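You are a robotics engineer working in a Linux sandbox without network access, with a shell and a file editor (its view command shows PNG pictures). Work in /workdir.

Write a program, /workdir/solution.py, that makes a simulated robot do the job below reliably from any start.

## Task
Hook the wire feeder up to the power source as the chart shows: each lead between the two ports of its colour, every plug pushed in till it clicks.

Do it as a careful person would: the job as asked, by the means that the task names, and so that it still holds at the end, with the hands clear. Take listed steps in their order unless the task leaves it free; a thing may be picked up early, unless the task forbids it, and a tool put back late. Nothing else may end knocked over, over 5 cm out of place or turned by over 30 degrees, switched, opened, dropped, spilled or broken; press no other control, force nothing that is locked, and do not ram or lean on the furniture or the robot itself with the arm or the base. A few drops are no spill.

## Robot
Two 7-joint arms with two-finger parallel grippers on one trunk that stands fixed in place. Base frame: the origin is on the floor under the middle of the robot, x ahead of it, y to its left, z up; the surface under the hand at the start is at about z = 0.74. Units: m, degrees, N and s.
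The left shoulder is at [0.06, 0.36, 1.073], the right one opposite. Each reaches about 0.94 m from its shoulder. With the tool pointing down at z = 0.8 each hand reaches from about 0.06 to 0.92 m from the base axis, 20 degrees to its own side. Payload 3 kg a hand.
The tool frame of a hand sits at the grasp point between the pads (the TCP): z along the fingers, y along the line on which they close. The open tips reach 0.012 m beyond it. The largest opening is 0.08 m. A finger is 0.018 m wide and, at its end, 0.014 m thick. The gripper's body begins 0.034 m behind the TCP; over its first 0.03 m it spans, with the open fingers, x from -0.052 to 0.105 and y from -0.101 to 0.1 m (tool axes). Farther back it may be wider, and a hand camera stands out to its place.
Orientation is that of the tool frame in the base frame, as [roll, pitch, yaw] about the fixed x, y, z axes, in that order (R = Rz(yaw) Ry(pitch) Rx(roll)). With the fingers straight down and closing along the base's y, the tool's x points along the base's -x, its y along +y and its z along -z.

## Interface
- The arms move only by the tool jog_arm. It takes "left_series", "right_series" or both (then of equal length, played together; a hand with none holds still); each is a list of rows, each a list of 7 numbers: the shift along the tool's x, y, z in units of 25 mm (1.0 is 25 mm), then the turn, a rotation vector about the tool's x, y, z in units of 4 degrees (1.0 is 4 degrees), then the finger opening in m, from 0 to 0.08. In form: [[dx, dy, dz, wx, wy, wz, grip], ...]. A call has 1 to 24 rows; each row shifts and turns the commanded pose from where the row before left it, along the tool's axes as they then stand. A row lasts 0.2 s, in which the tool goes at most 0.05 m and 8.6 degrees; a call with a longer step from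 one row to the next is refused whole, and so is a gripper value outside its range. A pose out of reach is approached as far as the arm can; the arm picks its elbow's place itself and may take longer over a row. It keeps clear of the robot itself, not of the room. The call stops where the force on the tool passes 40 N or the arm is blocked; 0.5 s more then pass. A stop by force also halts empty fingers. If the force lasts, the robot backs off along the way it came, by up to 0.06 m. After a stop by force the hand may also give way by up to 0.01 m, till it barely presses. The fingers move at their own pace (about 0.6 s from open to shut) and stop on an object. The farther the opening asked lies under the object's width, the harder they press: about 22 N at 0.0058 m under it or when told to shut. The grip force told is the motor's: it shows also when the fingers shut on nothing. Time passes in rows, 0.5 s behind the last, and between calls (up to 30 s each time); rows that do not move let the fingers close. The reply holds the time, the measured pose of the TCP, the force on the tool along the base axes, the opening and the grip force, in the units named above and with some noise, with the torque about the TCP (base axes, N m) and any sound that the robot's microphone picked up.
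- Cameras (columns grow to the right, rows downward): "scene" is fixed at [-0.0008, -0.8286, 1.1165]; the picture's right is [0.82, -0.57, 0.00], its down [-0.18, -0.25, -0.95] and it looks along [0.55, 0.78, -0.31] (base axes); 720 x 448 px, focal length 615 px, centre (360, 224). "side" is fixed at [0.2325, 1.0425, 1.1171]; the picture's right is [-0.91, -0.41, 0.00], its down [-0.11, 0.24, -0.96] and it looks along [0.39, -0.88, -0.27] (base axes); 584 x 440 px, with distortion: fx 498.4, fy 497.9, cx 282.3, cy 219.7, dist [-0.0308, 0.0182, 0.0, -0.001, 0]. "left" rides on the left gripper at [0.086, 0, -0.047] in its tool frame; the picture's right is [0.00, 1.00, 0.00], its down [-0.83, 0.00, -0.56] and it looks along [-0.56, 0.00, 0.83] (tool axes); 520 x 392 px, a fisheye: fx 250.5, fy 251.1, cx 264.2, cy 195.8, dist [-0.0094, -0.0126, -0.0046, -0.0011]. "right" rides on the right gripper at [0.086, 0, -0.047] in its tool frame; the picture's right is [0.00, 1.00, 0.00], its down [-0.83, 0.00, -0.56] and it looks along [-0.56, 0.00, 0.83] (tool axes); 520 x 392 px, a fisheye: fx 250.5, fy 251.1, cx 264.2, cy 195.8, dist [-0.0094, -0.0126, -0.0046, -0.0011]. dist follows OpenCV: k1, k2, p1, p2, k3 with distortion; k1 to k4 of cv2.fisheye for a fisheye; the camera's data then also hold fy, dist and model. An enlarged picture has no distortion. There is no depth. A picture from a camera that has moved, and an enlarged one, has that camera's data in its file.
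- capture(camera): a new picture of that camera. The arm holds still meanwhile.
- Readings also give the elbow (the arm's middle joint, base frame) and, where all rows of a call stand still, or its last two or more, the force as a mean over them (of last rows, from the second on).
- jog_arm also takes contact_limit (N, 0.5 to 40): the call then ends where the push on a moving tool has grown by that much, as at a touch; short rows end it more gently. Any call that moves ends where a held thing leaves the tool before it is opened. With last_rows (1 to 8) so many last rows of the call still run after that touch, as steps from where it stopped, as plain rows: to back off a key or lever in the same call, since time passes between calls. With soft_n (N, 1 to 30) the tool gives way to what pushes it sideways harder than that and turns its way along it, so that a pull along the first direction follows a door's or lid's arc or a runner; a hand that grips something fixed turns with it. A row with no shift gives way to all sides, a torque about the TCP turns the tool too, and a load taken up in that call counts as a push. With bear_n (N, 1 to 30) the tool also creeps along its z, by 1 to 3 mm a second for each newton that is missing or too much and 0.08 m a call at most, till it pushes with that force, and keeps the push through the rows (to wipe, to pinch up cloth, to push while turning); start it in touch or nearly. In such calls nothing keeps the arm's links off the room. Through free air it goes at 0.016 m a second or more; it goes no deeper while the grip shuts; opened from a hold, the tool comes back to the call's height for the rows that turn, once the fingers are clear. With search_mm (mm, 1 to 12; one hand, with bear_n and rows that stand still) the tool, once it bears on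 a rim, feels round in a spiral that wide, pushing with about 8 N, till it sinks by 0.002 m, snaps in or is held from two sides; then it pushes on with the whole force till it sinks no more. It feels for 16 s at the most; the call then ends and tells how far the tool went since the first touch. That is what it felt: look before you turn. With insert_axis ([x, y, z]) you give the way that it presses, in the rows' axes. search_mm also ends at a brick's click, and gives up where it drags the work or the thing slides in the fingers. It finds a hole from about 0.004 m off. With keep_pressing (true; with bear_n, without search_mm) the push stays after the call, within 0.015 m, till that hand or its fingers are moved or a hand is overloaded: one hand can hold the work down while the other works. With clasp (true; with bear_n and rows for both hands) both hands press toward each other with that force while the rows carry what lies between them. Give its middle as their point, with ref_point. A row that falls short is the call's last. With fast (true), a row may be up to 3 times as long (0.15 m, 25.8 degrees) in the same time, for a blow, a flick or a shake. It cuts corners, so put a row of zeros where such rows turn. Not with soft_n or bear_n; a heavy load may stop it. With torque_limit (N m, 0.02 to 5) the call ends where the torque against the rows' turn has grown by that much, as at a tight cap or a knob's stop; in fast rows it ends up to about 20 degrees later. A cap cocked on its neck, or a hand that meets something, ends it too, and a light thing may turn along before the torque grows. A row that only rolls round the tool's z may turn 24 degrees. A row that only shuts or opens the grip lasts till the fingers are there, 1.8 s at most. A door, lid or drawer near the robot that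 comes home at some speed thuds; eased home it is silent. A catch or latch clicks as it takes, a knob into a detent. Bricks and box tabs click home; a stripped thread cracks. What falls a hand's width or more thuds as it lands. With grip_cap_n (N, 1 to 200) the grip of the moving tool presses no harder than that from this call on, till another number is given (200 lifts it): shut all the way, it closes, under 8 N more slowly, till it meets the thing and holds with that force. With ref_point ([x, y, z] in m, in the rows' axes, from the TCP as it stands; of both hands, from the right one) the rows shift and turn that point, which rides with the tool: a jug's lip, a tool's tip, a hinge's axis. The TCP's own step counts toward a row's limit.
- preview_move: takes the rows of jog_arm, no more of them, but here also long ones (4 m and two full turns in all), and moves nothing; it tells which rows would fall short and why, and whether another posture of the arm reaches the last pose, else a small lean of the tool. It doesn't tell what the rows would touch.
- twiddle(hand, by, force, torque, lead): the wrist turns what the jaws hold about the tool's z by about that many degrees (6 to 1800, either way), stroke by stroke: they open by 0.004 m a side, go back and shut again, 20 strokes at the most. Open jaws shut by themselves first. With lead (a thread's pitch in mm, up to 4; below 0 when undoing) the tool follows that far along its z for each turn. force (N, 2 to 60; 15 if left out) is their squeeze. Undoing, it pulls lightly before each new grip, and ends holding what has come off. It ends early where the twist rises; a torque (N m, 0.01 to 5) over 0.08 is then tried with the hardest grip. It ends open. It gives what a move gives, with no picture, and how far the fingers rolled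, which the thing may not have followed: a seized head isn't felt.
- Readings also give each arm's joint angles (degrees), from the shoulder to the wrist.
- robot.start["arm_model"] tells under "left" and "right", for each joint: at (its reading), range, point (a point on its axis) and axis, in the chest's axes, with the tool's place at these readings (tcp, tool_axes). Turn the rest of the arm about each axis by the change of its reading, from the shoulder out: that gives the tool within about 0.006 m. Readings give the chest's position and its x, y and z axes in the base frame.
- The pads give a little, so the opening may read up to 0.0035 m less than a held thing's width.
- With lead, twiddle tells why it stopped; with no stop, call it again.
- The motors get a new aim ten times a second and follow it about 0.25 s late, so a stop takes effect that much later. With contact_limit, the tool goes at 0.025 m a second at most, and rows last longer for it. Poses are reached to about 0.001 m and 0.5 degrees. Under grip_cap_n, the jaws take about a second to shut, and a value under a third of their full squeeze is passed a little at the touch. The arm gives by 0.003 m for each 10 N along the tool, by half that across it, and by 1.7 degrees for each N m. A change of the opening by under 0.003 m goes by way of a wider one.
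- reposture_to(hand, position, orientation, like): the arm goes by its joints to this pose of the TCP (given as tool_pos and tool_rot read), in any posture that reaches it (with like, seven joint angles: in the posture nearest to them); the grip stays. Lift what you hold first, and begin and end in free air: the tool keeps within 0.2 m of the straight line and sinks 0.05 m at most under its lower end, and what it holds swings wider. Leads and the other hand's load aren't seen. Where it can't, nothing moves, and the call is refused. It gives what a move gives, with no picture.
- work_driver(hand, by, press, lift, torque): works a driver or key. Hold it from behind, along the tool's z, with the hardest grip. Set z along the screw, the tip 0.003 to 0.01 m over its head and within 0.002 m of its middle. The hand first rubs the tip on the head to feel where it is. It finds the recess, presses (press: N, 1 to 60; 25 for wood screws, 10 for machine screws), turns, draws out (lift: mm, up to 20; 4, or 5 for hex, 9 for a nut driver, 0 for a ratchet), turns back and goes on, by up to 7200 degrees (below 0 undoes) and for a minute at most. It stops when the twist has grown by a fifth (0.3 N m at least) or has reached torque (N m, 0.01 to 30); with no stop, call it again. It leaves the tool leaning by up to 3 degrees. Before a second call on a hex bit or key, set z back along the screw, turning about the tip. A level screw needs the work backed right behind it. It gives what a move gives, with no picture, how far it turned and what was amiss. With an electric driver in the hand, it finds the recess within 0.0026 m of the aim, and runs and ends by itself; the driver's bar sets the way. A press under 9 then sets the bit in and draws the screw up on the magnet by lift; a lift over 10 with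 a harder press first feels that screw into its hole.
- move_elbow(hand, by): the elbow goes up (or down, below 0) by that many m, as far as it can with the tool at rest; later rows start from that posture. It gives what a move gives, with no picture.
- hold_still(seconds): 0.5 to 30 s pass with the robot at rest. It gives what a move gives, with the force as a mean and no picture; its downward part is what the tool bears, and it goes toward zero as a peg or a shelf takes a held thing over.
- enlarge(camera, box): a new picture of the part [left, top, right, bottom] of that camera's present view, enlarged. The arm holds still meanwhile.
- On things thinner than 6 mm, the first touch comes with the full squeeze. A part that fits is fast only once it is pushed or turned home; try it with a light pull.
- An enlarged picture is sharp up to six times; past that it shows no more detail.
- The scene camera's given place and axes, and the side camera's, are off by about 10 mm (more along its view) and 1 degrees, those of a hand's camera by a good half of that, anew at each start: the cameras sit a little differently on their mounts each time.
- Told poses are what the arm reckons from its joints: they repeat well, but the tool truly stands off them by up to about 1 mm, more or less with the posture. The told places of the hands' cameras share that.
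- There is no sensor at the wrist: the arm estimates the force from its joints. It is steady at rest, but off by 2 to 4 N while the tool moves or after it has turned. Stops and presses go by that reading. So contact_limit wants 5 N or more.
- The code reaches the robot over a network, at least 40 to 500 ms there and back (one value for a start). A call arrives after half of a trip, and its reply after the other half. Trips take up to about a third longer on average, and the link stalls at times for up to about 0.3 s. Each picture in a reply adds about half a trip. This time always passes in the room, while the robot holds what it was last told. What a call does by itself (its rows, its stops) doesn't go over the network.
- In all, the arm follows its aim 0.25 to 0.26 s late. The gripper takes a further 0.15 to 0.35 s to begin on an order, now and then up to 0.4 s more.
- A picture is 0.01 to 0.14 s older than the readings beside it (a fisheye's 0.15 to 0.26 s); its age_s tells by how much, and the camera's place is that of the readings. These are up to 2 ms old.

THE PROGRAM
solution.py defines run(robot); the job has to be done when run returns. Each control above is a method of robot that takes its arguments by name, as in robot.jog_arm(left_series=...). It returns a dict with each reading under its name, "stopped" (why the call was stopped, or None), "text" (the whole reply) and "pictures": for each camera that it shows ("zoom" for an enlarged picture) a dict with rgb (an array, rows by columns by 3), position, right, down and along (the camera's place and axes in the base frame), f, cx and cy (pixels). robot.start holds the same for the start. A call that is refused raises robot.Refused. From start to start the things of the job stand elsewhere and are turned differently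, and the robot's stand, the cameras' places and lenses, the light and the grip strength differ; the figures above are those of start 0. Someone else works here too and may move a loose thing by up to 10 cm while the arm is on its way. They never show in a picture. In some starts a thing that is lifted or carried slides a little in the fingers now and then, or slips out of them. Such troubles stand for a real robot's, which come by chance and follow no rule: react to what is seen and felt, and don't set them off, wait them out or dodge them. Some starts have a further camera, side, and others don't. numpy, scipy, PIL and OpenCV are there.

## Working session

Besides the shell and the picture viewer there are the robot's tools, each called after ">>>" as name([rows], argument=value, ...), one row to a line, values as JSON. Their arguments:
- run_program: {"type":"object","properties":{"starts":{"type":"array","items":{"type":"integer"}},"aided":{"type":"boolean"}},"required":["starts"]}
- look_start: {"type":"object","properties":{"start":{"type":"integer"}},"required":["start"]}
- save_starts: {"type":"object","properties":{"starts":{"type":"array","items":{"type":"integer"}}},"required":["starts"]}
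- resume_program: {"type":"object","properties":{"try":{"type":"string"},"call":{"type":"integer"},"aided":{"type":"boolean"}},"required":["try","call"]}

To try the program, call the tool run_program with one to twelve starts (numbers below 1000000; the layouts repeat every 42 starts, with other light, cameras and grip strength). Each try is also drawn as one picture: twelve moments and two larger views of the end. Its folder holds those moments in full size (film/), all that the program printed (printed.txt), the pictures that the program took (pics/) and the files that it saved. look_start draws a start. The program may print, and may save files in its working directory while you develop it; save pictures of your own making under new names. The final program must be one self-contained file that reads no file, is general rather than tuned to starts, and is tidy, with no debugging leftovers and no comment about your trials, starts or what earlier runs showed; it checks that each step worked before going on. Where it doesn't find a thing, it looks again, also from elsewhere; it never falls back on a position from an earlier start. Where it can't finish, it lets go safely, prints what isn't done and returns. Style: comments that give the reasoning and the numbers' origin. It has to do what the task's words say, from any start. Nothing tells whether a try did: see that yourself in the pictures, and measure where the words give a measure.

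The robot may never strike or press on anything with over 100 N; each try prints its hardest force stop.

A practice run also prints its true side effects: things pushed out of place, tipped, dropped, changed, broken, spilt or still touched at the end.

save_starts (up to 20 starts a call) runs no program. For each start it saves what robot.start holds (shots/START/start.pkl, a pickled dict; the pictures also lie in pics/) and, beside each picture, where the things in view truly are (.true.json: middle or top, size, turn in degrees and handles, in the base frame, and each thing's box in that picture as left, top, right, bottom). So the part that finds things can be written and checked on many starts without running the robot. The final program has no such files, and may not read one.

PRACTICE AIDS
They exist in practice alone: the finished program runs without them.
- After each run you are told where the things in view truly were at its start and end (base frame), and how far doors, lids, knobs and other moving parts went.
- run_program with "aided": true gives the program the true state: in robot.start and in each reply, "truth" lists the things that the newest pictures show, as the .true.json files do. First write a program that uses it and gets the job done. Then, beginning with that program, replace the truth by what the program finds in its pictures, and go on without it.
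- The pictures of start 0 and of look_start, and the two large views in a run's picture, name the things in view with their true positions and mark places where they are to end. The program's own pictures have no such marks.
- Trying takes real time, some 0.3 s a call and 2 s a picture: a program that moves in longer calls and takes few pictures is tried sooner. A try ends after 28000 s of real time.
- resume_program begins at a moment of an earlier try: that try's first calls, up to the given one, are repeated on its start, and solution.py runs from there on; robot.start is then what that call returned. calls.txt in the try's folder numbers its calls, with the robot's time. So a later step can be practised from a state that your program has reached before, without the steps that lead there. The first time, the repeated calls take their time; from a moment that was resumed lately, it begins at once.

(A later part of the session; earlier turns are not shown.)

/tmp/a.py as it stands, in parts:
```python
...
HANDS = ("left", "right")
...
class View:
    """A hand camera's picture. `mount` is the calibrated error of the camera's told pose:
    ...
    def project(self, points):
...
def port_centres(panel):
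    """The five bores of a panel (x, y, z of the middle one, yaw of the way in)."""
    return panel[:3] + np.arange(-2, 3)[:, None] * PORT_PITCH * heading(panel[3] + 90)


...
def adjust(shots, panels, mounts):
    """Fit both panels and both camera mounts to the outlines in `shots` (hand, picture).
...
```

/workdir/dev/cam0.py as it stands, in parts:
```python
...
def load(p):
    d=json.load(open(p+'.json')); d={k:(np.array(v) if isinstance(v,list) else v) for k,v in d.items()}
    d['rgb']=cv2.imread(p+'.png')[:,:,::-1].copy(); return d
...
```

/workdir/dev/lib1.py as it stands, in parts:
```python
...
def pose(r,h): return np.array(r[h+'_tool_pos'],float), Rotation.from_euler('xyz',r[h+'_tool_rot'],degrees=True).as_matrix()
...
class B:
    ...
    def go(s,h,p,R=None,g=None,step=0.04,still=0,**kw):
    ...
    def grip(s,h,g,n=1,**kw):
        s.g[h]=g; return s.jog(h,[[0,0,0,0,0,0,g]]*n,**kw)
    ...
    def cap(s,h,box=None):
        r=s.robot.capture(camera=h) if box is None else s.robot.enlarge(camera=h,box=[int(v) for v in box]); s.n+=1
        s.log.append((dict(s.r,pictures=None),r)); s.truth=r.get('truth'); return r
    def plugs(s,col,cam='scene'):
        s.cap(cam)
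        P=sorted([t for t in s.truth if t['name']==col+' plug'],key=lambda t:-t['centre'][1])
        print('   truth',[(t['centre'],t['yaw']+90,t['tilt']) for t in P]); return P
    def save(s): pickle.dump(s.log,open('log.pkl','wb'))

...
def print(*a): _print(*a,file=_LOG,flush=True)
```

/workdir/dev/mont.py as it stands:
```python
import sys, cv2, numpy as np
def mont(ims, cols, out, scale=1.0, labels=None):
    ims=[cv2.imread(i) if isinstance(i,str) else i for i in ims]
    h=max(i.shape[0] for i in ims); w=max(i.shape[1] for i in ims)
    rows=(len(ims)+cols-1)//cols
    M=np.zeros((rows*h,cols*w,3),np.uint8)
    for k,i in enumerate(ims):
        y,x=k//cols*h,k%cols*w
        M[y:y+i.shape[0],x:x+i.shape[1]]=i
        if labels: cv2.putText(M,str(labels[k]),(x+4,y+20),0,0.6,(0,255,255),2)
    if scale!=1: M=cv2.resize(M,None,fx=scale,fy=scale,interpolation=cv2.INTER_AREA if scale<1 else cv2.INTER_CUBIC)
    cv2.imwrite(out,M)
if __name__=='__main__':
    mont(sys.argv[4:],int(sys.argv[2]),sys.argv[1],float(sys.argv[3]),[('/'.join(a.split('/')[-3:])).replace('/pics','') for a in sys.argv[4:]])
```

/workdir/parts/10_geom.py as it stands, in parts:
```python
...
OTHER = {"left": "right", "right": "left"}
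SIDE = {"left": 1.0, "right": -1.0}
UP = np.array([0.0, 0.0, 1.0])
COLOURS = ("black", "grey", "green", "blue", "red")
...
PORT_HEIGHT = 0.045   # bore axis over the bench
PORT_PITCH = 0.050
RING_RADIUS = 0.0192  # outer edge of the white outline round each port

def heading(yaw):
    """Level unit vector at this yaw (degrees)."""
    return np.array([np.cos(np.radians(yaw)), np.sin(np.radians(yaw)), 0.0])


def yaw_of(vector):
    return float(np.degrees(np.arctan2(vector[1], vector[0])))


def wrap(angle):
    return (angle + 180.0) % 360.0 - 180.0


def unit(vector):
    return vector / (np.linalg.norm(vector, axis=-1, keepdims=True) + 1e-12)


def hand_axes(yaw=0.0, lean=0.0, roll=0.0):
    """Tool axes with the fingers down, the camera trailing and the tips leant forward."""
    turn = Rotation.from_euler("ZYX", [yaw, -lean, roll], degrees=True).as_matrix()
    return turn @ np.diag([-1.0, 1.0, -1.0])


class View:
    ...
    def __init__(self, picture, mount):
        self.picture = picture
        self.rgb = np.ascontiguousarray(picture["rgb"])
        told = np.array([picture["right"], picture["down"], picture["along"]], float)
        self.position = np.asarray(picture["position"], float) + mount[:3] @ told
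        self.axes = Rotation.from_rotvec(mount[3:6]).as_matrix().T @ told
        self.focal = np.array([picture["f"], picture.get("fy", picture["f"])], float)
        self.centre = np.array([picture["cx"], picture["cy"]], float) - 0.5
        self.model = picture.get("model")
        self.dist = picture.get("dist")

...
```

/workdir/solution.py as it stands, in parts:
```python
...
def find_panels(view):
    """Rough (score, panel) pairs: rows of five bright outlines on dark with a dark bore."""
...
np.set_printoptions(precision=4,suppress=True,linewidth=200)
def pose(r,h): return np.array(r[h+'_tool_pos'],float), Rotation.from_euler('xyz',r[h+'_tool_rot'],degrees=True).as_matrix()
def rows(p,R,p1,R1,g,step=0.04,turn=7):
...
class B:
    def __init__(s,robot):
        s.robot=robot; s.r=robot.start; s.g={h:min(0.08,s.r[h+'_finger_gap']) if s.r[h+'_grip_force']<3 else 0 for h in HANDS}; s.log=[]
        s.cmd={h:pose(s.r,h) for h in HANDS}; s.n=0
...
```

```bash
cd /workdir; grep -h -E "PROBE|CAL|truth|^port|blue plug" runs/006_start?/log.txt | cut -c1-260 | sed "s/'size.*'yaw/yaw/; s/'foot.*//"; cat parts/10_geom.py parts/20_ports.py - > /tmp/a.py <<'E'
import pickle,time,sys
np.set_printoptions(precision=2,suppress=True,linewidth=160)
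for s in (1,0):
    shots,panels=pickle.load(open(f'runs/006_start{s}/cal.pkl','rb'))
    panels,mounts,seen=adjust(shots,panels,{h:np.zeros(6) for h in HANDS})
    for h,p in shots:
        e=np.array([View(p,mounts[h]).project(port_centres(panels[m])[k])-px for _,pp,m,k,px in seen if pp is p]).reshape(-1,2)
        if s==0: print(h,len(e),e.mean(0),e.std(0))
    def mis(x):
        pn=[np.array([*x[3*m:3*m+2],x[6],x[3*m+2]]) for m in (0,1)]; mo={'left':x[7:13],'right':x[13:19]}
        E=[]
        for h,p,m,k,px in seen:
            v=View(p,mo[h]); i=19+3*(h=='right'); v.focal*=1+x[i]; v.centre+=x[i+1:i+3]
            E.append(v.project(port_centres(pn[m])[k])-px)
        return np.concatenate(E)
    x=np.concatenate([panels[0][[0,1,3]],panels[1][[0,1,3]],panels[0][2:3],mounts['left'],mounts['right'],np.zeros(6)])
    r=least_squares(mis,x,x_scale='jac'); print(mis(x).std(),r.fun.std(),(r.x-x)[:19]*1000,r.x[19:]*[100,1,1,100,1,1])
E
python /tmp/a.py;  python dev/mont.py /tmp/m1.png 5 0.6 runs/006_start?/pics/*zoom.png
```

```text
CAL [array([0.6784, 0.125 , 0.7819, 2.075 ]), array([ 0.6794, -0.1613,  0.7819,  0.3212])] {'left': array([-0.0022, -0.006 ,  0.0076,  0.0068,  0.0036, -0.0059]), 'right': array([ 0.0051, -0.0087,  0.0094, -0.0058,  0.0015,  0.0021])}
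   truth [([0.505, 0.276, 0.749], -3.0, 90), ([0.5, 0.152, 0.749], -3.0, 90)]
   truth [([0.509, 0.281, 0.75], 34.0, 90), ([0.642, 0.074, 0.783], 2.0, 90)]
port [0.6802 0.0751 0.7819] touch [0.6382 0.0735 0.7884]
[{'name': 'blue plug', 'centre': [0.643, 0.074, 0.781], yaw': -88.0, 'tilt': 90, 
PROBE 0 -1 [ 0.6103  0.2476 -1.6019] [-5.4, 0.7, 0.9]
[{'name': 'blue plug', 'centre': [0.643, 0.074, 0.783], yaw': -88.0, 'tilt': 90, 
PROBE 0 0 [ 2.1839 -0.5099  0.7981] [-0.8, 1.4, 2.1]
[{'name': 'blue plug', 'centre': [0.643, 0.074, 0.784], yaw': -88.0, 'tilt': 90, 
PROBE 0 1 [ 2.5945 -0.2246  0.9981] [-0.9, 0.5, 1.3]
[{'name': 'blue plug', 'centre': [0.643, 0.074, 0.784], yaw': -88.0, 'tilt': 90, 
PROBE 0 2 [2.4128 0.2823 1.4981] [1.4, -0.8, 0.8]
[{'name': 'blue plug', 'centre': [0.643, 0.074, 0.785], yaw': -88.0, 'tilt': 90, 
PROBE 0 3 [2.5055 0.0788 1.9981] [1.1, -0.5, -1.7]
PROBE 1 2 [2.3092 0.186  1.0981] [1.1, -2.0, 0.4]
PROBE 1 1 [1.824  0.6039 0.8981] [-1.8, -0.7, 1.1]
PROBE 1 0 [ 0.7356  0.9435 -1.0019] [-2.2, 1.2, -0.3]
PROBE -1 0 [ 0.774  -0.759  -1.1019] [-4.1, 2.2, 0.9]
PROBE -1 1 [ 2.6836 -0.528   0.5981] [-0.4, 1.1, 3.0]
PROBE -1 2 [ 2.1622 -1.1095  1.3981] [1.4, 0.3, 0.7]
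PROBE 2 1 [ 0.6827  2.2463 -0.4019] [-1.0, 0.6, 0.7]
PROBE -2 1 [ 1.152  -1.3731 -0.3019] [-2.0, 1.1, 2.2]
CAL [array([0.5235, 0.03  , 0.7818, 0.1765]), array([ 0.5565, -0.2573,  0.7818, -2.7628])] {'left': array([-0.0044, -0.0048,  0.0123,  0.0011, -0.0016,  0.0001]), 'right': array([-0.0023, -0.0003,  0.0106, -0.0115, -0.0138,  0.0039])}
   truth [([0.443, 0.28, 0.749], -33.0, 90), ([0.375, 0.176, 0.749], -33.0, 90)]
   truth [([0.448, 0.275, 0.75], 36.0, 90), ([0.485, -0.02, 0.783], 0.0, 90)]
port [ 0.5236 -0.02    0.7818] touch [ 0.4816 -0.0201  0.7883]
[{'name': 'blue plug', 'centre': [0.487, -0.02, 0.782], yaw': -90.0, 'tilt': 90, 
PROBE 0 -1 [ 0.6732  0.2383 -1.6573] [-9.1, 0.3, -0.4]
[{'name': 'blue plug', 'centre': [0.486, -0.02, 0.783], yaw': -90.0, 'tilt': 90, 
PROBE 0 0 [ 2.1719 -0.1663  0.0427] [-1.6, 0.0, 0.3]
[{'name': 'blue plug', 'centre': [0.487, -0.019, 0.784], yaw': -90.0, 'tilt': 90, 
PROBE 0 1 [ 2.3719 -0.167   0.3427] [-2.7, -3.1, 0.9]
[{'name': 'blue plug', 'centre': [0.486, -0.02, 0.785], yaw': -90.0, 'tilt': 90, 
PROBE 0 2 [ 2.3713 -0.367   1.0427] [-0.8, -3.3, -1.6]
[{'name': 'blue plug', 'centre': [0.486, -0.019, 0.785], yaw': -90.0, 'tilt': 90, 
PROBE 0 3 [ 2.1719 -0.1663  1.6427] [-1.8, -0.9, -2.4]
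PROBE 1 2 [1.4735 0.3358 0.8427] [-3.5, -2.5, -0.3]
PROBE 1 1 [ 0.6787  2.0383 -0.0573] [-7.8, 0.5, -0.5]
PROBE 1 0 [ 0.6759  1.1383 -1.5573] [-6.7, 0.1, -0.3]
PROBE -1 0 [ 1.7695 -0.9651 -0.4573] [-2.3, 0.6, 0.1]
PROBE -1 1 [ 2.071  -0.466  -0.1573] [-1.5, -0.5, 0.0]
PROBE -1 2 [ 2.7701 -0.7682  0.9427] [-2.1, -1.3, -1.2]
PROBE 2 1 [ 0.4802  2.5389 -0.9573] [-6.2, 0.4, -2.6]
PROBE -2 1 [ 1.7679 -1.4651 -0.2573] [-2.6, -1.0, -0.1]
0.5450432021200435 0.5261268395051824 [ -0.01  -0.06 -26.57   0.14  -0.08   7.26   0.06   0.53  -0.35  -1.42   9.94   1.94   1.25   0.33   0.33   1.67   3.28   1.69  -0.76] [ 0.46  0.94 -2.7  -0.68  0.91 -0.58]
left 5 [ 0.31 -0.44] [0.62 0.06]
right 2 [ 0.52 -0.23] [0.13 0.06]
left 8 [0.09 0.08] [0.35 0.08]
left 7 [-0.01  0.35] [0.43 0.4 ]
left 5 [-0.07 -0.2 ] [0.34 0.04]
left 8 [-0.1   0.11] [0.71 0.09]
left 8 [-0.18  0.5 ] [0.31 0.21]
left 5 [ 0.04 -0.84] [0.65 0.11]
left 8 [0.14 0.24] [0.36 0.12]
left 6 [ 1.02 -0.26] [0.58 0.11]
left 9 [-0.81 -0.1 ] [0.71 0.15]
right 7 [0.09 0.12] [0.5  0.12]
right 5 [ 0.39 -0.46] [0.98 0.09]
right 8 [0.1  0.48] [0.7  0.43]
right 8 [0.26 0.29] [0.82 0.07]
right 5 [-0.12 -0.31] [0.32 0.09]
right 7 [-0.14  0.25] [0.51 0.5 ]
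right 9 [-0.17  0.01] [0.38 0.14]
right 8 [ 0.53 -0.41] [0.7  0.16]
right 4 [-0.89  0.11] [0.54 0.14]
0.5692293685693981 0.5415761809587382 [  0.06   0.2  -27.23   0.07   0.01 -77.58  -0.06  -0.17   0.11   0.85   5.26  14.22  -0.34   1.24   0.59   2.62   2.47   3.11   0.04] [-0.32  3.08 -1.07 -1.07  1.86  0.04]
```

View /tmp/m1.png

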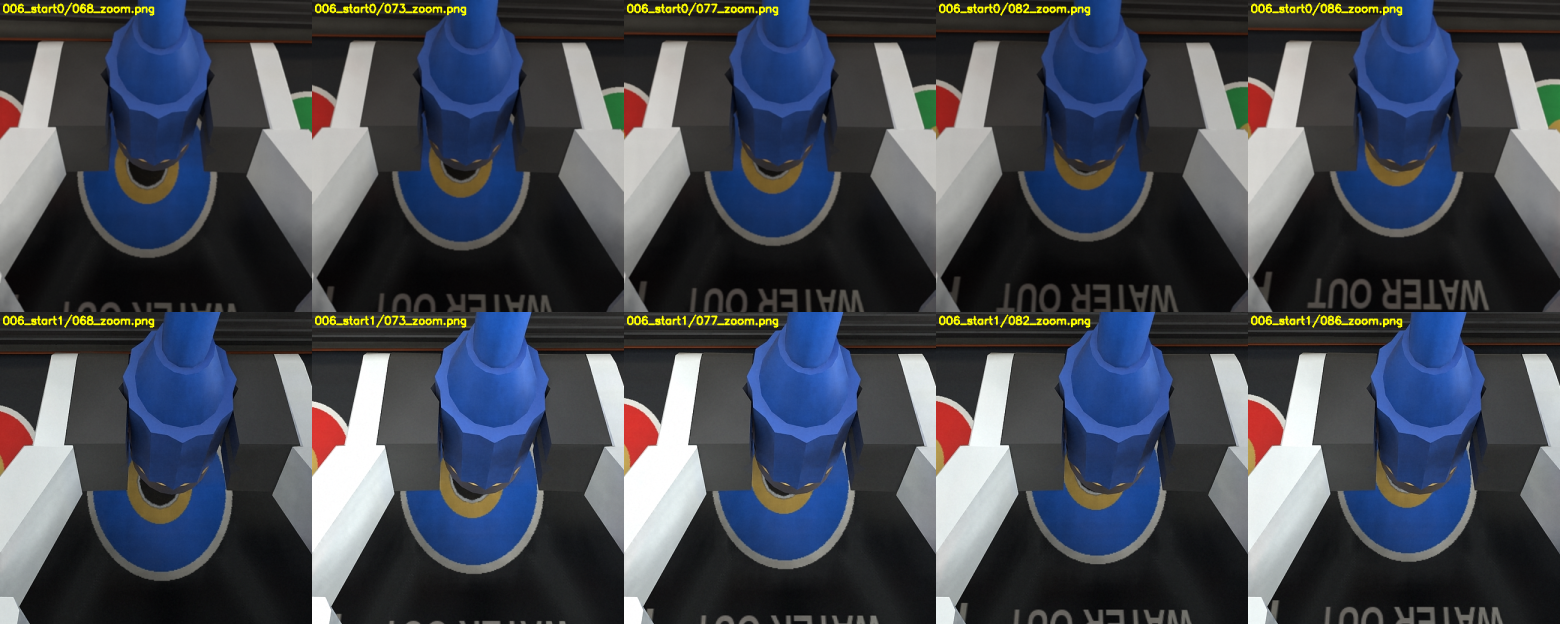

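```bash
cd /workdir; cat parts/10_geom.py parts/20_ports.py - > /tmp/a.py <<'E'
import pickle,time,sys
np.set_printoptions(precision=2,suppress=True,linewidth=160)
for s in (0,1):
    shots,panels=pickle.load(open(f'runs/006_start{s}/cal.pkl','rb'))
    panels,mounts,seen=adjust(shots,panels,{h:np.zeros(6) for h in HANDS})
    for H in HANDS:
      S=[q for q in seen if q[0]==H]
      for mode in (0,1,2):
        def mis(x):
            pn=[np.array([*x[3*m:3*m+2],x[6],x[3*m+2]]) for m in (0,1)]
            E=[]
            for h,p,m,k,px in S:
                v=View(p,x[7:13]); c=port_centres(pn[m])[k]
                if mode>0: c=c+(c-pn[m][:3])*x[13]
                if mode>1: v.focal*=1+x[14]; v.centre+=x[15:17]
                E.append(v.project(c)-px)
            return np.concatenate(E+[x[13:]*1e-3])
        x=np.concatenate([panels[0][[0,1,3]],panels[1][[0,1,3]],panels[0][2:3],mounts[H],np.zeros(4)])
        r=least_squares(mis,x,x_scale='jac'); print(s,H,mode,round(r.fun.std(),2),r.x[:13]*[1e3,1e3,1,1e3,1e3,1,1e3,1e3,1e3,1e3,57,57,57],r.x[13:]*[100,100,1,1])
        if mode==0:
            e=r.fun[:-4].reshape(-1,2)
            print('     ',np.array([np.mean([e[i,0] for i,q in enumerate(S) if q[2:4]==(m,k)] or [np.nan]) for m in (1,0) for k in range(5)]))
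E
python /tmp/a.py; grep -A9 "^port" runs/006_start0/log.txt | cut -c1-150
```

```text
0 left 0 0.49 [ 678.03  123.35    2.37  679.71 -163.59    0.5   781.84   -3.83   -6.18    7.16    0.45    0.18   -0.44] [0. 0. 0. 0.]
      [  nan -0.4  -0.06 -0.1   0.12 -0.52 -0.29  0.04  0.32  0.5 ]
0 left 1 0.14 [ 678.52  123.43    2.28  679.74 -158.9     0.23  784.88   -3.46   -2.39    8.73    0.55    0.13   -0.39] [-2.1  0.   0.   0. ]
0 left 2 0.12 [ 678.5   123.51    2.24  679.49 -158.84    0.12  784.88   -3.47   -2.31    8.8     0.44    0.85   -0.43] [-2.11 -0.01  3.01  0.56]
0 right 0 0.47 [ 679.83  127.99    1.77  679.57 -159.3    -0.14  781.59    7.39   -8.98    9.24   -0.35    0.04    0.29] [0. 0. 0. 0.]
      [-0.49 -0.27 -0.15  0.2   0.51 -0.15  0.14  0.04  0.19   nan]
0 right 1 0.15 [ 679.63  123.08    2.13  679.98 -159.35   -0.03  784.76    6.54   -4.87   10.76   -0.2     0.17    0.21] [-2.25  0.    0.    0.  ]
0 right 2 0.14 [ 679.56  123.09    2.16  679.99 -159.25   -0.1   784.75    6.59   -4.78   10.86   -0.28    0.83    0.18] [-2.24 -0.04  2.79  0.44]
1 left 0 0.45 [ 523.17   28.15    0.43  556.28 -259.67   -2.53  781.63   -5.6    -4.93   11.9     0.13   -0.23   -0.02] [0. 0. 0. 0.]
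      [  nan  0.15 -0.14  0.04  0.05 -0.37 -0.39  0.07  0.43  0.32]
1 left 1 0.14 [ 523.33   28.02    0.42  555.65 -255.28   -2.8   784.81   -5.44   -0.83   13.19    0.31   -0.26   -0.  ] [-1.96  0.    0.    0.  ]
1 left 2 0.13 [ 523.32   28.04    0.42  555.46 -255.16   -2.81  784.86   -5.46   -0.66   13.2     0.23    0.02   -0.03] [-1.99  0.    1.18  0.46]
1 right 0 0.43 [ 524.89   33.15   -0.12  556.52 -255.3    -3.14  781.65   -0.13   -0.66   10.06   -0.68   -0.82    0.38] [0. 0. 0. 0.]
      [-0.44 -0.39  0.05  0.37  0.33 -0.09  0.04  0.15  0.31   nan]
1 right 1 0.11 [ 524.49   28.45    0.41  556.42 -255.3    -2.99  784.86   -0.55    3.74   11.41   -0.43   -0.76    0.27] [-2.04  0.    0.    0.  ]
1 right 2 0.1 [ 524.34   28.35    0.5   556.43 -255.2    -3.06  784.92   -0.38    4.03   11.81   -0.52   -0.22    0.26] [-2.07 -0.15  2.37  0.61]
port [0.6802 0.0751 0.7819] touch [0.6382 0.0735 0.7884]
54 80.5 l [0.634, 0.074, 0.7876] err [-0.2  0.6  0.2] [-0.2 -0.2  0.1] F [3.1, 0.3, 0.3] gap 0.018 22.0  
[{'name': 'blue plug', 'centre': [0.643, 0.074, 0.781], 'size': [0.019, 0.019, 0.066], 'yaw': -88.0, 'tilt': 90, 'foot_top_z': [0.772, 0.791]}]
56 81.8 l [0.6388, 0.0738, 0.7868] err [-3.4  0.1 -0.6] [-0.1  0.1  0.1] F [-5.4, 0.7, 0.9] gap 0.018 21.9  
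PROBE 0 -1 [ 0.6103  0.2476 -1.6019] [-5.4, 0.7, 0.9]
57 82.6 l [0.6338, 0.0736, 0.7878] err [-0.4  0.2  0.4] [-0.2 -0.2  0.1] F [3.0, 0.2, 0.1] gap 0.018 22.2  
58 83.6 l [0.6338, 0.0737, 0.7886] err [-0.4  0.3  0.2] [-0.2 -0.2  0.1] F [1.6, -0.4, 0.4] gap 0.018 22.1  
[{'name': 'blue plug', 'centre': [0.643, 0.074, 0.783], 'size': [0.019, 0.019, 0.066], 'yaw': -88.0, 'tilt': 90, 'foot_top_z': [0.773, 0.792]}]
60 85.0 l [0.6404, 0.0731, 0.7892] err [-1.8 -0.6  0.8] [-0.2 -0.2  0.1] F [-0.8, 1.4, 2.1] gap 0.018 21.9  
PROBE 0 0 [ 2.1839 -0.5099  0.7981] [-0.8, 1.4, 2.1]
```

```bash
cd /workdir; sed -i 's/^PORT_PITCH = 0.050/PORT_PITCH = 0.049/; s/^RING_RADIUS = 0.0192/RING_RADIUS = 0.0190/' parts/10_geom.py; cat parts/10_geom.py parts/20_ports.py dev/lib1.py - > solution.py <<'E'
def run(robot):
    b=B(robot)
    panels=[np.array([0.6785,0.1234,0.7849,2.25]), np.array([0.680,-0.1593,0.7848,-0.03])]
    for col,idx,m,k,h in [('black',0,0,4,'left'),('green',1,1,2,'right'),('grey',1,1,4,'right')]:
        o=OTHER[h]
        b.go(o,[0.4,0.5*SIDE[o],1.0],hand_axes())
        t=b.plugs(col)[idx]; c=np.array(t['centre']); yaw=t['yaw']+90; L=t['size'][2]
        off=-0.009; dz=0.7548-c[2]
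        g=c+off*heading(yaw)+dz*UP
        b.go(h,g+0.06*UP,hand_axes(yaw,5),0.04)
        b.go(h,g,step=0.01,contact_limit=8)
        b.grip(h,0)
        b.go(h,g+0.05*UP,step=0.015)
        port=port_centres(panels[m])[k]; a=heading(panels[m][3]); side=heading(panels[m][3]+90)
        touch=port-a*(L/2-off)+(dz-0.0005)*UP
        R=hand_axes(panels[m][3],5)
        b.go(h,touch-0.03*a+0.03*UP,R,step=0.02)
        b.go(h,touch-0.005*a,R,step=0.02,still=2)
        for i in range(18):
            b.go(h,touch+0.0015*(i+1)*a,R,step=0.003)
            p=pose(b.r,h)[0]-touch
            print('PROBE',col,1.5*(i+1),(np.array([p@a,p@side,p[2]])*1000).round(1),b.r[h+'_contact_force'],[(k,v) for k,v in b.r.items() if k not in robot.start and 'joints' not in k])
            if b.r['stopped'] or b.r[h+'_contact_force'][0]<-21: break
        b.plugs(col,h)
        b.cap('scene',[290,150,490,270])
        p0=pose(b.r,h)[0]
        for d in (0.002,0.004,0.006):
            b.go(h,p0-d*a)
            p=pose(b.r,h)[0]-touch
            print('PROBE pull',d,(np.array([p@a,p@side,p[2]])*1000).round(1),b.r[h+'_contact_force'])
        b.go(h,p0)
        b.grip(h,0.034)
        b.go(h,b.cmd[h][0]+0.08*UP,step=0.02)
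        b.plugs(col,h)
    r=robot.preview_move(right_series=[[-8,12,0,0,0,0,0.03],[0,0,0,0,0,50,0.03]]); print('PROBE',{k:v for k,v in r.items() if k!='truth'})
    r=robot.preview_move(right_series=[[2,0,0,0,0,0,0.03]]); print('PROBE',{k:v for k,v in r.items() if k!='truth'})
    b.save()
E
```

```text
(no output)
```

>>> run_program(starts=[0], aided=true)

```text
start 0: the program ran to its end; ended at 99 s after 99 calls; force stops 0; side effects: none; picture: runs/007_start0/film.png
truly, at the start (base frame, m): blue water hose middle [0.369, 0.22, 0.744]; blue plug middle [0.505, 0.276, 0.749], turned -93.0 degrees; blue plug middle [0.5, 0.152, 0.749], turned -93.0 degrees; black welding cable middle [0.358, 0.043, 0.743]; black plug middle [0.494, 0.097, 0.752], turned -94.0 degrees; black plug middle [0.487, -0.027, 0.753], turned -93.0 degrees; red water hose middle [0.471, -0.033, 0.745]; red plug middle [0.602, 0.037, 0.749], turned -87.0 degrees; red plug middle [0.609, -0.087, 0.749], turned -87.0 degrees; grey control lead middle [0.418, -0.223, 0.745]; grey plug middle [0.519, -0.118, 0.751], turned -69.0 degrees; grey plug middle [0.563, -0.234, 0.751], turned -69.0 degrees; green gas hose middle [0.373, -0.302, 0.747]; green plug middle [0.516, -0.325, 0.749], turned -127.0 degrees; green plug middle [0.449, -0.432, 0.749], turned -122.0 degrees; power source middle [0.874, 0.132, 0.886], turned -88.0 degrees
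truly, at the end (base frame, m): blue water hose middle [0.368, 0.221, 0.744]; blue plug middle [0.505, 0.276, 0.749], turned -93.0 degrees; blue plug middle [0.5, 0.154, 0.75], turned -93.0 degrees; black welding cable middle [0.468, 0.148, 0.759]; black plug middle [0.654, 0.221, 0.784], turned -88.0 degrees; black plug middle [0.492, -0.023, 0.753], turned -130.0 degrees; red water hose middle [0.475, -0.019, 0.745]; red plug middle [0.608, 0.037, 0.75], turned -96.0 degrees; red plug middle [0.609, -0.087, 0.75], turned -87.0 degrees; grey control lead middle [0.489, -0.125, 0.756]; grey plug middle [0.524, -0.102, 0.751], turned -96.0 degrees; grey plug middle [0.659, -0.061, 0.784], turned -90.0 degrees; green gas hose middle [0.525, -0.103, 0.766]; green plug middle [0.524, -0.245, 0.749], turned 17.0 degrees; green plug middle [0.662, -0.159, 0.784], turned -90.0 degrees; wire feeder middle [0.875, -0.159, 0.866], turned -90.0 degrees
```

```bash
cd /workdir; grep -h -E "PROBE|truth|stopped|click" runs/007_start0/log.txt | sed 's/PROBE //' | cut -c1-700;  python dev/mont.py /tmp/m1.png 1 1 $(ls runs/007_start0/pics/*zoom.png | tail -1)
```

```text
   truth [([0.494, 0.097, 0.752], -4.0, 90), ([0.487, -0.027, 0.753], -3.0, 88)]
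black 1.5 [ 1.1  0.3 -0. ] [-1.5, -0.2, -1.4] []
black 3.0 [ 2.2  0.1 -0.7] [-2.2, 0.0, -2.8] []
black 4.5 [ 4.6  0.2 -1. ] [-1.8, 0.5, -3.6] []
black 6.0 [ 5.1  0.1 -1.2] [-3.0, 1.5, -3.4] []
black 7.5 [ 6.4  0.2 -1.1] [-5.4, 2.2, -2.6] []
black 9.0 [ 8.1  0.1 -1. ] [-5.3, 2.2, -3.1] []
black 10.5 [10.1 -0.  -1. ] [-3.8, 1.6, -3.7] []
black 12.0 [11.1  0.2 -1.1] [-4.0, 0.2, -4.4] []
black 13.5 [11.9  0.1 -0.8] [-5.8, 2.4, -4.7] []
black 15.0 [12.6  0.3 -1. ] [-8.7, 1.3, -2.9] []
black 16.5 [13.   0.1 -1. ] [-11.0, 2.9, -2.6] []
black 18.0 [14.1  0.2 -0.8] [-14.2, 2.3, -1.2] []
black 19.5 [15.9  0.2 -0.8] [-11.1, 1.1, -1.7] []
black 21.0 [17.9  0.3 -0.9] [-11.7, 1.4, -1.5] [('heard', 'snap')]
black 22.5 [18.1  0.3 -0.9] [-16.8, 1.4, -0.7] []
black 24.0 [18.1  0.3 -1. ] [-19.9, 2.4, 1.1] []
black 25.5 [18.2  0.3 -1.1] [-23.1, 2.2, 1.0] []
   truth [([0.656, 0.221, 0.784], 2.0, 90), ([0.49, -0.025, 0.753], -35.0, 90)]
pull 0.002 [18.2  0.4 -1.1] [5.0, -1.2, -5.6]
pull 0.004 [18.1  0.4 -0.9] [8.7, -0.9, -5.9]
pull 0.006 [15.9  0.3 -0.6] [9.5, 0.7, -5.4]
   truth [([0.654, 0.221, 0.784], 2.0, 90), ([0.49, -0.025, 0.753], -35.0, 90)]
   truth [([0.516, -0.325, 0.749], -37.0, 90), ([0.449, -0.432, 0.749], -32.0, 90)]
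green 1.5 [1.8 0.2 0.1] [-1.9, 0.4, -1.8] []
green 3.0 [ 2.2 -0.  -0.3] [-3.1, 1.5, -2.3] []
green 4.5 [ 3.8  0.5 -0.5] [-3.2, 2.7, -3.3] []
green 6.0 [ 5.1  0.7 -0.3] [-3.7, 1.5, -2.5] []
green 7.5 [ 6.   0.6 -0.5] [-5.2, 1.5, -2.1] []
green 9.0 [ 7.9  0.6 -0.5] [-4.5, 2.4, -3.6] []
green 10.5 [ 9.3  0.5 -0.7] [-4.2, 1.8, -4.3] []
green 12.0 [10.1  0.7 -0.4] [-7.1, 1.5, -3.5] []
green 13.5 [10.6  0.6 -0.4] [-9.4, 2.6, -2.8] []
green 15.0 [11.9  0.5 -0.5] [-12.8, 2.0, -1.6] []
green 16.5 [12.4  0.6 -0.7] [-15.3, 1.8, -0.8] []
green 18.0 [15.4  0.5 -0.4] [-13.2, 1.6, -1.2] [('heard', 'snap')]
green 19.5 [16.3  0.5 -0.4] [-13.1, 2.2, -1.8] []
green 21.0 [16.3  0.5 -0.4] [-16.9, 1.7, -0.6] []
green 22.5 [16.4  0.4 -0.4] [-20.8, 0.6, 1.2] []
green 24.0 [16.6  0.4 -0.5] [-24.3, 0.2, 2.2] []
   truth [([0.664, -0.159, 0.784], 0.0, 90), ([0.526, -0.31, 0.749], 152.0, 90)]
pull 0.002 [16.5  0.4 -0.5] [3.1, 3.5, -5.7]
pull 0.004 [16.3  0.4  0.1] [5.9, 4.5, -6.0]
pull 0.006 [14.6  0.3 -0.1] [7.1, 5.1, -4.3]
   truth [([0.662, -0.159, 0.784], 0.0, 89), ([0.526, -0.31, 0.749], 152.0, 90)]
   truth [([0.519, -0.118, 0.751], 21.0, 90), ([0.563, -0.234, 0.751], 21.0, 90)]
grey 1.5 [ 0.8 -0.2  0.6] [-1.6, -0.1, 1.2] []
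grey 3.0 [ 1.7 -0.4  0.6] [-3.0, -0.9, 2.1] []
grey 4.5 [ 3.1 -0.1  0.4] [-5.7, -0.5, 1.9] []
grey 6.0 [ 4.7 -0.1  0.5] [-6.2, -2.1, 2.0] []
grey 7.5 [ 5.2 -0.2  0.5] [-7.4, -1.6, 2.3] []
grey 9.0 [6.  0.1 0.5] [-10.0, -2.1, 3.8] []
grey 10.5 [6.4 0.2 0.5] [-12.1, -2.9, 4.1] []
grey 12.0 [7.2 0.1 0.4] [-14.4, -3.3, 4.9] []
grey 13.5 [9.5 0.3 0.4] [-10.3, -1.4, 2.0] []
grey 15.0 [11.2  0.4  0.5] [-11.5, -2.1, 1.4] [('heard', 'snap')]
grey 16.5 [11.2  0.5  0.5] [-16.0, -3.0, 3.3] []
grey 18.0 [11.3  0.4  0.4] [-19.8, -2.1, 3.9] []
grey 19.5 [11.4  0.5  0.3] [-23.9, -3.5, 5.4] []
   truth [([0.661, -0.061, 0.784], 0.0, 90), ([0.524, -0.102, 0.751], -6.0, 90)]
pull 0.002 [11.2  0.4  0.1] [6.7, 2.4, -3.2]
pull 0.004 [10.8  0.3 -0. ] [9.5, 3.0, -3.6]
pull 0.006 [ 8.7 -0.1  0.5] [10.0, 2.1, -3.4]
   truth [([0.659, -0.061, 0.784], 0.0, 90), ([0.524, -0.102, 0.751], -6.0, 90)]
{'stopped': None, 'text': 'right hand would fall short: row 1, 2 (row 1: the arm is stretched; short by 0.182 m and 0.0 degrees; no clear posture reaches the last pose from here)', 'right hand would fall short': 'row 1, 2 (row 1: the arm is stretched; short by 0.182 m and 0.0 degrees; no clear posture reaches the last pose from here)', 'pictures': {}}
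{'stopped': None, 'text': 'every row is in reach', 'every row is in reach': '', 'pictures': {}}
```

View /tmp/m1.png

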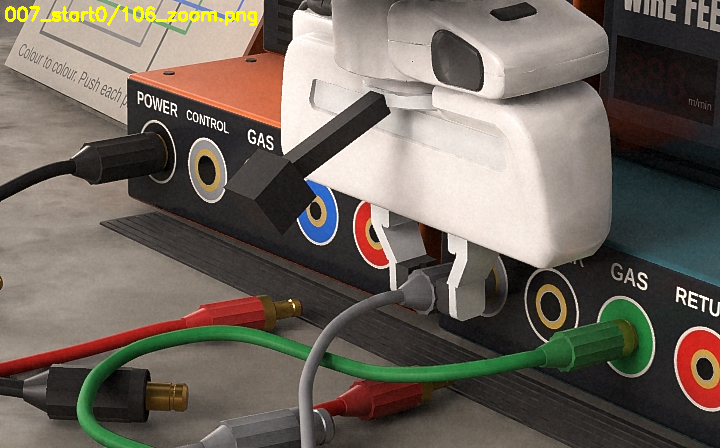

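```bash
cd /workdir; cat > parts/50_arms.py <<'E'

# ---------------------------------------------------------------- arms

def pose_at(position, yaw=0.0, lean=0.0, roll=0.0):
    return np.array([*position, yaw, lean, roll], float)


class Arms:
    """Moves the hands through poses (x, y, z, yaw, lean, roll). jog_arm's rows are relative
    to the commanded pose, so that is tracked here as `aim`."""

    def __init__(self, robot):
        self.robot = robot
        self.reading = robot.start
        self.aim = {hand: np.zeros(6) for hand in HANDS}
        self.aim = {hand: self.measured(hand) for hand in HANDS}
        self.opening = {hand: float(np.clip(self.gap(hand), 0, 0.08)) for hand in HANDS}

    def measured(self, hand):
        axes = Rotation.from_euler("xyz", self.reading[hand + "_tool_rot"], degrees=True).as_matrix()
        yaw, pitch, roll = Rotation.from_matrix(axes @ hand_axes()).as_euler("ZYX", degrees=True)
        yaw = self.aim[hand][3] + wrap(yaw - self.aim[hand][3])
        return pose_at(self.reading[hand + "_tool_pos"], yaw, -pitch, roll)

    def gap(self, hand):
        return self.reading[hand + "_finger_gap"]

    def force(self, hand):
        return np.array(self.reading[hand + "_contact_force"], float)

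    def heard(self):
        return str(self.reading.get("heard") or "")

    def row(self, hand, start, end):
        axes = hand_axes(*start[3:])
        turn = Rotation.from_matrix(axes.T @ hand_axes(*end[3:])).as_rotvec(degrees=True)
        return [*((end[:3] - start[:3]) @ axes / 0.025).tolist(), *(turn / 4).tolist(), self.opening[hand]]

    def reaches(self, hand, *poses):
        """Whether the arm can go through these poses from where it is."""
        path = self.divide(hand, poses, 0.3, 45)
        rows = [self.row(hand, a, b) for a, b in zip(path, path[1:])]
        return "fall short" not in self.robot.preview_move(**{hand + "_series": rows})["text"]

    def divide(self, hand, poses, step, turn):
        path = [self.aim[hand]]
        for pose in poses:
            change = pose - path[-1]
            count = max(1, np.linalg.norm(change[:3]) / step, np.abs(change[3:]).sum() / turn)
            path += list(np.linspace(path[-1], pose, int(np.ceil(count - 1e-6)) + 1)[1:])
        return path

    def move_hands(self, goals, step=0.045, settle=0, **options):
        """Take each hand in `goals` through its list of poses. True unless a call was stopped."""
        paths = {hand: self.divide(hand, poses, step, 8) for hand, poses in goals.items()}
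        count = max(map(len, paths.values())) + settle
        paths = {hand: path + path[-1:] * (count - len(path)) for hand, path in paths.items()}
        for first in range(0, count - 1, 24):
            parts = {hand: path[first:first + 25] for hand, path in paths.items()}
            series = {hand + "_series": [self.row(hand, a, b) for a, b in zip(part, part[1:])]
                      for hand, part in parts.items()}
            self.reading = self.robot.jog_arm(**series, **options)
            for hand, part in parts.items():
                self.aim[hand] = part[-1]
            if self.reading["stopped"]:
                for hand in parts:  # a stop resets the commanded pose to the measured one
                    self.aim[hand] = self.measured(hand)
                return False
        return True

    def move(self, hand, *poses, **options):
        return self.move_hands({hand: poses}, **options)

    def shift(self, hand, vector, **options):
        return self.move(hand, self.aim[hand] + pose_at(vector), **options)

    def grip(self, hand, opening):
        self.opening[hand] = float(opening)
        self.reading = self.robot.jog_arm(**{hand + "_series": [[0, 0, 0, 0, 0, 0, float(opening)]]})

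E
cat > parts/15_plugs.py <<'E'

# A plug, measured in calibrated pictures. Stations run along its axis from its middle toward
# the tip: a cone from `rear` to `neck`, the barrel on to `collar`, a metal collar on to
# `shoulder` (which meets the panel when the plug is home), then the pin on to `tip`.
Shape = namedtuple("Shape", "rear neck collar shoulder tip radius pin_radius lead_radius")
SHAPES = {colour: Shape(*np.array(millimetres) / 1000) for colour, millimetres in {
    "black": (-37, -25, 19, 19, 37, 12.2, 6.5, 4.3),
    "grey": (-31, -19, 12, 19, 31, 10.7, 8.0, 3.0),
    "green": (-32, -20, 9, 16, 32, 8.7, 3.5, 3.7),
    "blue": (-33, -21, 10, 17, 33, 9.2, 4.3, 4.0),
    "red": (-33, -21, 10, 17, 33, 9.2, 4.3, 4.0)}.items()}
LEAD_LENGTH = 0.45  # between the two plugs


class Plug:
    """A plug's middle and the unit vector toward its tip."""

    def __init__(self, colour, centre, axis):
        self.colour, self.shape = colour, SHAPES[colour]
        self.centre, self.axis = np.array(centre, float), unit(np.array(axis, float))
        self.yaw = yaw_of(self.axis)
        self.pitch = float(np.degrees(np.arcsin(self.axis[2])))

    def at(self, station):
        return self.centre + np.multiply.outer(station, self.axis)

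E
sed -i '1i from collections import namedtuple\n' parts/10_geom.py
cat > dev/rec.py <<'E'

import pickle as _pk, builtins as _bi
np.set_printoptions(precision=4,suppress=True,linewidth=200)
_LOG=open('log.txt','w'); _REC=open('rec.pkl','wb')
def log(*a): _bi.print(*a,file=_LOG,flush=True)
def note(kind,**d): _pk.dump(dict(d,kind=kind),_REC); _REC.flush()
class Rec:
    def __init__(s,robot):
        s._r=robot; s.start=robot.start; s.Refused=robot.Refused; s.n=0; s.last=robot.start; s.truth=robot.start.get('truth'); s.tag=''
    def __getattr__(s,name):
        def call(**kw):
            r=getattr(s._r,name)(**kw); s.n+=1
            if name in('capture','enlarge'):
                import sys
                f=sys._getframe(1); tag=[]
                while f and len(tag)<4: tag.append(f.f_code.co_name); f=f.f_back
                p=dict(list(r['pictures'].values())[0]); p['png']=cv2.imencode('.png',p.pop('rgb'))[1]; s.truth=r.get('truth')
                note('pic',n=s.n,hand=kw['camera'],pic=p,truth=s.truth,tag=s.tag,stack=tag,reading={k:v for k,v in s.last.items() if k.endswith(('pos','rot','gap'))})
            elif name=='jog_arm':
                s.last=r
                for h in HANDS:
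                    if h+'_series' in kw: log('   .',s.n,r['clock'],h[0],r[h+'_tool_pos'],r[h+'_tool_rot'],'F',r[h+'_contact_force'],'gap',r[h+'_finger_gap'],r[h+'_grip_force'])
                ex=[l for l in r['text'].split('\n') if not l.startswith(('left_','right_','chest','clock','stops so','left joints','right joints'))]
                if ex: log(' !',s.n,ex)
            elif name=='preview_move' and 'short' in r['text']: log(' ?',s.n,r['text'])
            return r
        return call
def true_plugs(truth):
    out=[]
    for t in truth or []:
        if t['name'].endswith(' plug'):
            col=t['name'].split()[0]; c=np.array(t['centre']); a=heading(t['yaw']+90)
            lead=[u for u in truth if u['name'].startswith(col) and 'corners' in u]
            if lead:
                K=np.array(lead[0]['corners']); e=SHAPES[col].tip
                if np.linalg.norm(K-(c+a*e),axis=1).min()<np.linalg.norm(K-(c-a*e),axis=1).min(): a=-a
            out.append(Plug(col,c,a*np.sin(np.radians(t['tilt']))+UP*np.cos(np.radians(t['tilt']))))
    return out
E
cat > dev/aided.py <<'E'

def lead_curve(a,b):
    t=np.linspace(0,1,40)[:,None]; p,q=a.at(a.shape.rear),b.at(b.shape.rear)
    for k in np.arange(0.02,0.4,0.01):
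        c=(1-t)**3*p+3*t*(1-t)**2*(p-k*a.axis)+3*t*t*(1-t)*(q-k*b.axis)+t**3*q
        if np.linalg.norm(np.diff(c,axis=0),axis=1).sum()>=LEAD_LENGTH: break
    return c
def run(robot):
    robot=Rec(robot); A=Arms(robot); Z=np.zeros(6)
    A.opening={h:0.08 for h in HANDS}
    A.move_hands({h:[pose_at([0.40,SIDE[h]*0.22-0.05,1.0],0,10)] for h in HANDS},settle=3)
    shots=[(h,robot.capture(camera=h)['pictures'][h]) for h in HANDS]
    found=sorted([f for h,p in shots for f in find_panels(View(p,Z))],key=lambda f:-f[0]); log(found)
    a=found[0][1]; c=next(p for s,p in found if abs(p[1]-a[1])>0.2)
    panels=sorted([a,c],key=lambda p:-p[1])
    park={h:pose_at([0.35,SIDE[h]*0.56,1.02]) for h in HANDS}
    for h,panel in zip(HANDS,panels):
        for yaw,lean,roll,back,up in [(0,-12,0,0.12,0.14),(30,12,25,0.14,0.11),(0,30,0,0.14,0.11),(-30,12,-25,0.14,0.11),(0,12,0,0.08,0.06)]:
            p=panel[:3]-back*heading(panel[3]+yaw)+up*UP
            A.move_hands({h:[pose_at(p,panel[3]+yaw,lean,roll)],OTHER[h]:[park[OTHER[h]]]},settle=3)
            shots.append((h,robot.capture(camera=h)['pictures'][h]))
    note('rough',panels=panels)
    panels,mounts,seen=adjust(shots,panels,{h:Z for h in HANDS}); log('CAL',panels,mounts,len(seen)); note('cal',panels=panels,mounts=mounts)
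    order=[['red','blue','green','grey','black'],['blue','red','green','black','grey']]
    home={(c,m):Plug(c,port_centres(panels[m])[order[m].index(c)]-heading(panels[m][3])*SHAPES[c].shoulder,heading(panels[m][3])) for c in COLOURS for m in (0,1)}
    mid=(panels[0][:3]+panels[1][:3])/2; bench=mid[2]-PORT_HEIGHT
    span=lambda h,p: np.hypot(p[0]-0.06,p[1]-SIDE[h]*0.36)
    tries={}
    for it in range(17):
        A.opening={h:0.08 for h in HANDS}
        A.move_hands({h:[pose_at([mid[0]-0.15,mid[1]+SIDE[h]*0.19,bench+0.22],0,-25)] for h in HANDS},settle=2)
        robot.tag='survey'; P=[]
        for h in HANDS:
            robot.capture(camera=h)
            P+=[p for p in true_plugs(robot.truth) if all(np.linalg.norm(p.centre-q.centre)>0.005 for q in P)]
        done={k for k,q in home.items() if any(p.colour==q.colour and np.linalg.norm(p.centre-q.centre)<0.006 for p in P)}
        loose=[p for p in P if not any(np.linalg.norm(p.centre-home[k].centre)<0.006 for k in done)]
        log('SURVEY',robot.n,len(done),[(p.colour,p.centre,round(p.yaw)) for p in loose])
        jobs=[]
        for rank,c in enumerate(['black','grey','red','green','blue']):
            ps=sorted([p for p in loose if p.colour==c],key=lambda p:-p.centre[1]); ms=[m for m in (0,1) if (c,m) not in done]
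            if len(ps)!=len(ms): continue
            for i,(p,m) in enumerate(zip(ps,ms)):
                cost=rank+3*(tries.get((c,m),0)//2)
                if len(ps)==2:
                    d=(home[c,m].centre-ps[1-i].centre); cost+=abs(np.linalg.norm(d)-0.28)+0.4*(d[1]*(1-2*m)<0.05)
                jobs.append((cost,p,m))
        if not jobs: break
        _,p,m=min(jobs,key=lambda j:j[0]); goal=home[p.colour,m]
        h=min(HANDS,key=lambda h:max(span(h,p.centre),span(h,goal.centre))); o=OTHER[h]; relay=max(span(h,p.centre),span(h,goal.centre))>0.795
        if relay:
            h=min(HANDS,key=lambda h:span(h,p.centre)); o=OTHER[h]
            obst=np.vstack([lead_curve(*[q for q in P if q.colour==c]) for c in COLOURS if c!=p.colour and sum(q.colour==c for q in P)==2]+[q.at(np.linspace(-.03,.03,5)) for q in P if q is not p])
            G=[np.array([mid[0]-x,mid[1]+y,bench+p.shape.radius]) for x in np.arange(0.12,0.30,0.01) for y in np.arange(-0.15,0.15,0.01)]
            G=[g for g in G if max(span(k,g) for k in HANDS)<0.74]
            goal=Plug(p.colour,max(G,key=lambda g:min(0.06,np.linalg.norm((obst-g)[:,:2],axis=1).min())-0.05*np.linalg.norm(g-goal.centre)),heading(45*(1-2*m)))
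        else: tries[p.colour,m]=tries.get((p.colour,m),0)+1
        log('JOB',robot.n,p.colour,m,h,'relay' if relay else '',p.centre,round(p.yaw),round(p.pitch),goal.centre)
        robot.tag='look'
        for s in (1,-1):
            pos=p.centre+0.03*heading(p.yaw)+s*0.04*heading(p.yaw+90); pos[2]=bench+0.115; pos[0]=min(pos[0],mid[0]-0.05)
            A.move_hands({h:[pose_at(pos,np.clip(p.yaw,-100,100),-8)],o:[park[o]]},settle=2)
            r=A.measured(h); ax=hand_axes(*r[3:]); st=robot.start['pictures'][h]; R0=Rotation.from_euler('xyz',robot.start[h+'_tool_rot'],degrees=True).as_matrix(); T=ax@R0.T
            v=View(dict(st,position=r[:3]+T@(st['position']-robot.start[h+'_tool_pos']),**{k:T@st[k] for k in('right','down','along')}),mounts[h])
            u=np.clip(v.project(p.centre),[110,110],[410,282]); robot.enlarge(camera=h,box=[int(x) for x in (*(u-110),*(u+110))])
        c=[q for q in true_plugs(robot.truth) if q.colour==p.colour and np.linalg.norm(q.centre-p.centre)<0.04]
        if not c: log('GONE'); continue
        p=Plug(p.colour,c[0].centre,c[0].axis*np.sign(c[0].axis@p.axis))
        g=p.at(-0.008); g[2]=max(g[2]+0.002,bench+0.0148); G=pose_at(g,p.yaw,5+p.pitch); up=pose_at(UP)
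        if not A.reaches(h,G+0.06*up,G): log('NOREACH'); continue
        A.opening[h]=2*p.shape.radius+0.010
        A.move(h,G+0.09*up,G+0.05*up,settle=1)
        if not A.move(h,G,step=0.005,contact_limit=8): log('BLOCKED',A.aim[h]-G); A.shift(h,0.001*UP)
        A.grip(h,0); G=A.measured(h); ax=hand_axes(*G[3:]); rel=(p.centre-G[:3])@ax
        if abs(A.gap(h)-2*p.shape.radius)>0.002:
            log('BADGRIP',A.gap(h)); A.grip(h,0.035); A.move(h,G+0.1*up); continue
        robot.tag='held0'; robot.enlarge(camera=h,box=[180,242,350,392])
        T=pose_at(goal.centre-hand_axes(goal.yaw,5)@rel,goal.yaw,5); back=pose_at(goal.axis)*(0 if relay else p.shape.tip-p.shape.shoulder)
        w1=G.copy(); w1[2]=bench+0.105; w2=w1.copy(); w2[0]=min(w2[0],mid[0]-0.07); w3=T-back-(0 if relay else 0.008*pose_at(goal.axis)); w3[2]=w1[2]
        A.move(h,w1,w2,w3,step=0.025,settle=1)
        robot.tag='held1'; robot.enlarge(camera=h,box=[180,242,350,392])
        r=A.measured(h); c=[q for q in true_plugs(robot.truth) if q.colour==p.colour and np.linalg.norm(q.centre-r[:3])<0.04]
        if A.gap(h)<0.012 or not c: log('DROPPED',A.gap(h)); A.grip(h,0.04); continue
        log('HELD',(((c[0].centre-r[:3])@hand_axes(*r[3:])-rel)*1000).round(1),round(wrap(c[0].yaw-r[3])),round(c[0].pitch),A.reading[h+'_grip_force'])
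        if relay:
            A.move(h,T+0.02*up,step=0.02); A.move(h,T+0.001*up,step=0.005,contact_limit=8)
        else:
            T=pose_at(goal.centre-(c[0].at(p.shape.tip)-goal.axis*p.shape.tip-r[:3]),goal.yaw,5) if np.linalg.norm((c[0].centre-r[:3])@hand_axes(*r[3:])-rel)>0.002 or abs(c[0].pitch)>2 else T
            A.move(h,T-back-0.008*pose_at(goal.axis),T-back-0.003*pose_at(goal.axis),step=0.015,settle=1)
            robot.tag='held2'; robot.enlarge(camera=h,box=[180,242,350,392])
            f0=A.force(h); snap=False; tr=[]
            for d in np.arange(0.0035,0.034,0.003):
                A.move(h,T-back+d*pose_at(goal.axis)); f=(f0-A.force(h))@goal.axis; dep=(A.measured(h)-T+back)[:3]@goal.axis; tr.append((round(dep*1000,1),round(f)))
                snap|='snap' in A.heard()
                if (snap and f>14) or f>22 or (dep<0.003 and f>11): break
            log('INSERT',snap,' '.join('%.1f/%d'%t for t in tr))
            A.move(h,T-back+dep*pose_at(goal.axis))
            if not snap:
                A.move(h,T-back-0.01*pose_at(goal.axis),w3,w3-0.08*pose_at(goal.axis),w3-0.08*pose_at(goal.axis)-0.075*up,step=0.015)
        A.grip(h,2*p.shape.radius+0.010)
        w=A.aim[h].copy(); w[2]=bench+0.13; A.move(h,w,step=0.025)
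    log('END',len(done)); print('done',len(done))
    robot.tag='final'
    A.move_hands({h:[pose_at(pn[:3]-0.03*heading(pn[3])+0.11*UP,pn[3],-5)] for h,pn in zip(HANDS,panels)},settle=3)
    for h in HANDS: robot.capture(camera=h); robot.enlarge(camera=h,box=[90,20,440,220])
E
cat parts/{10,15,20,50}*.py dev/rec.py dev/aided.py > solution.py; python -m pyflakes solution.py 2>&1 | head; python -m py_compile solution.py
```

```text
python3.13: No module named pyflakes
```

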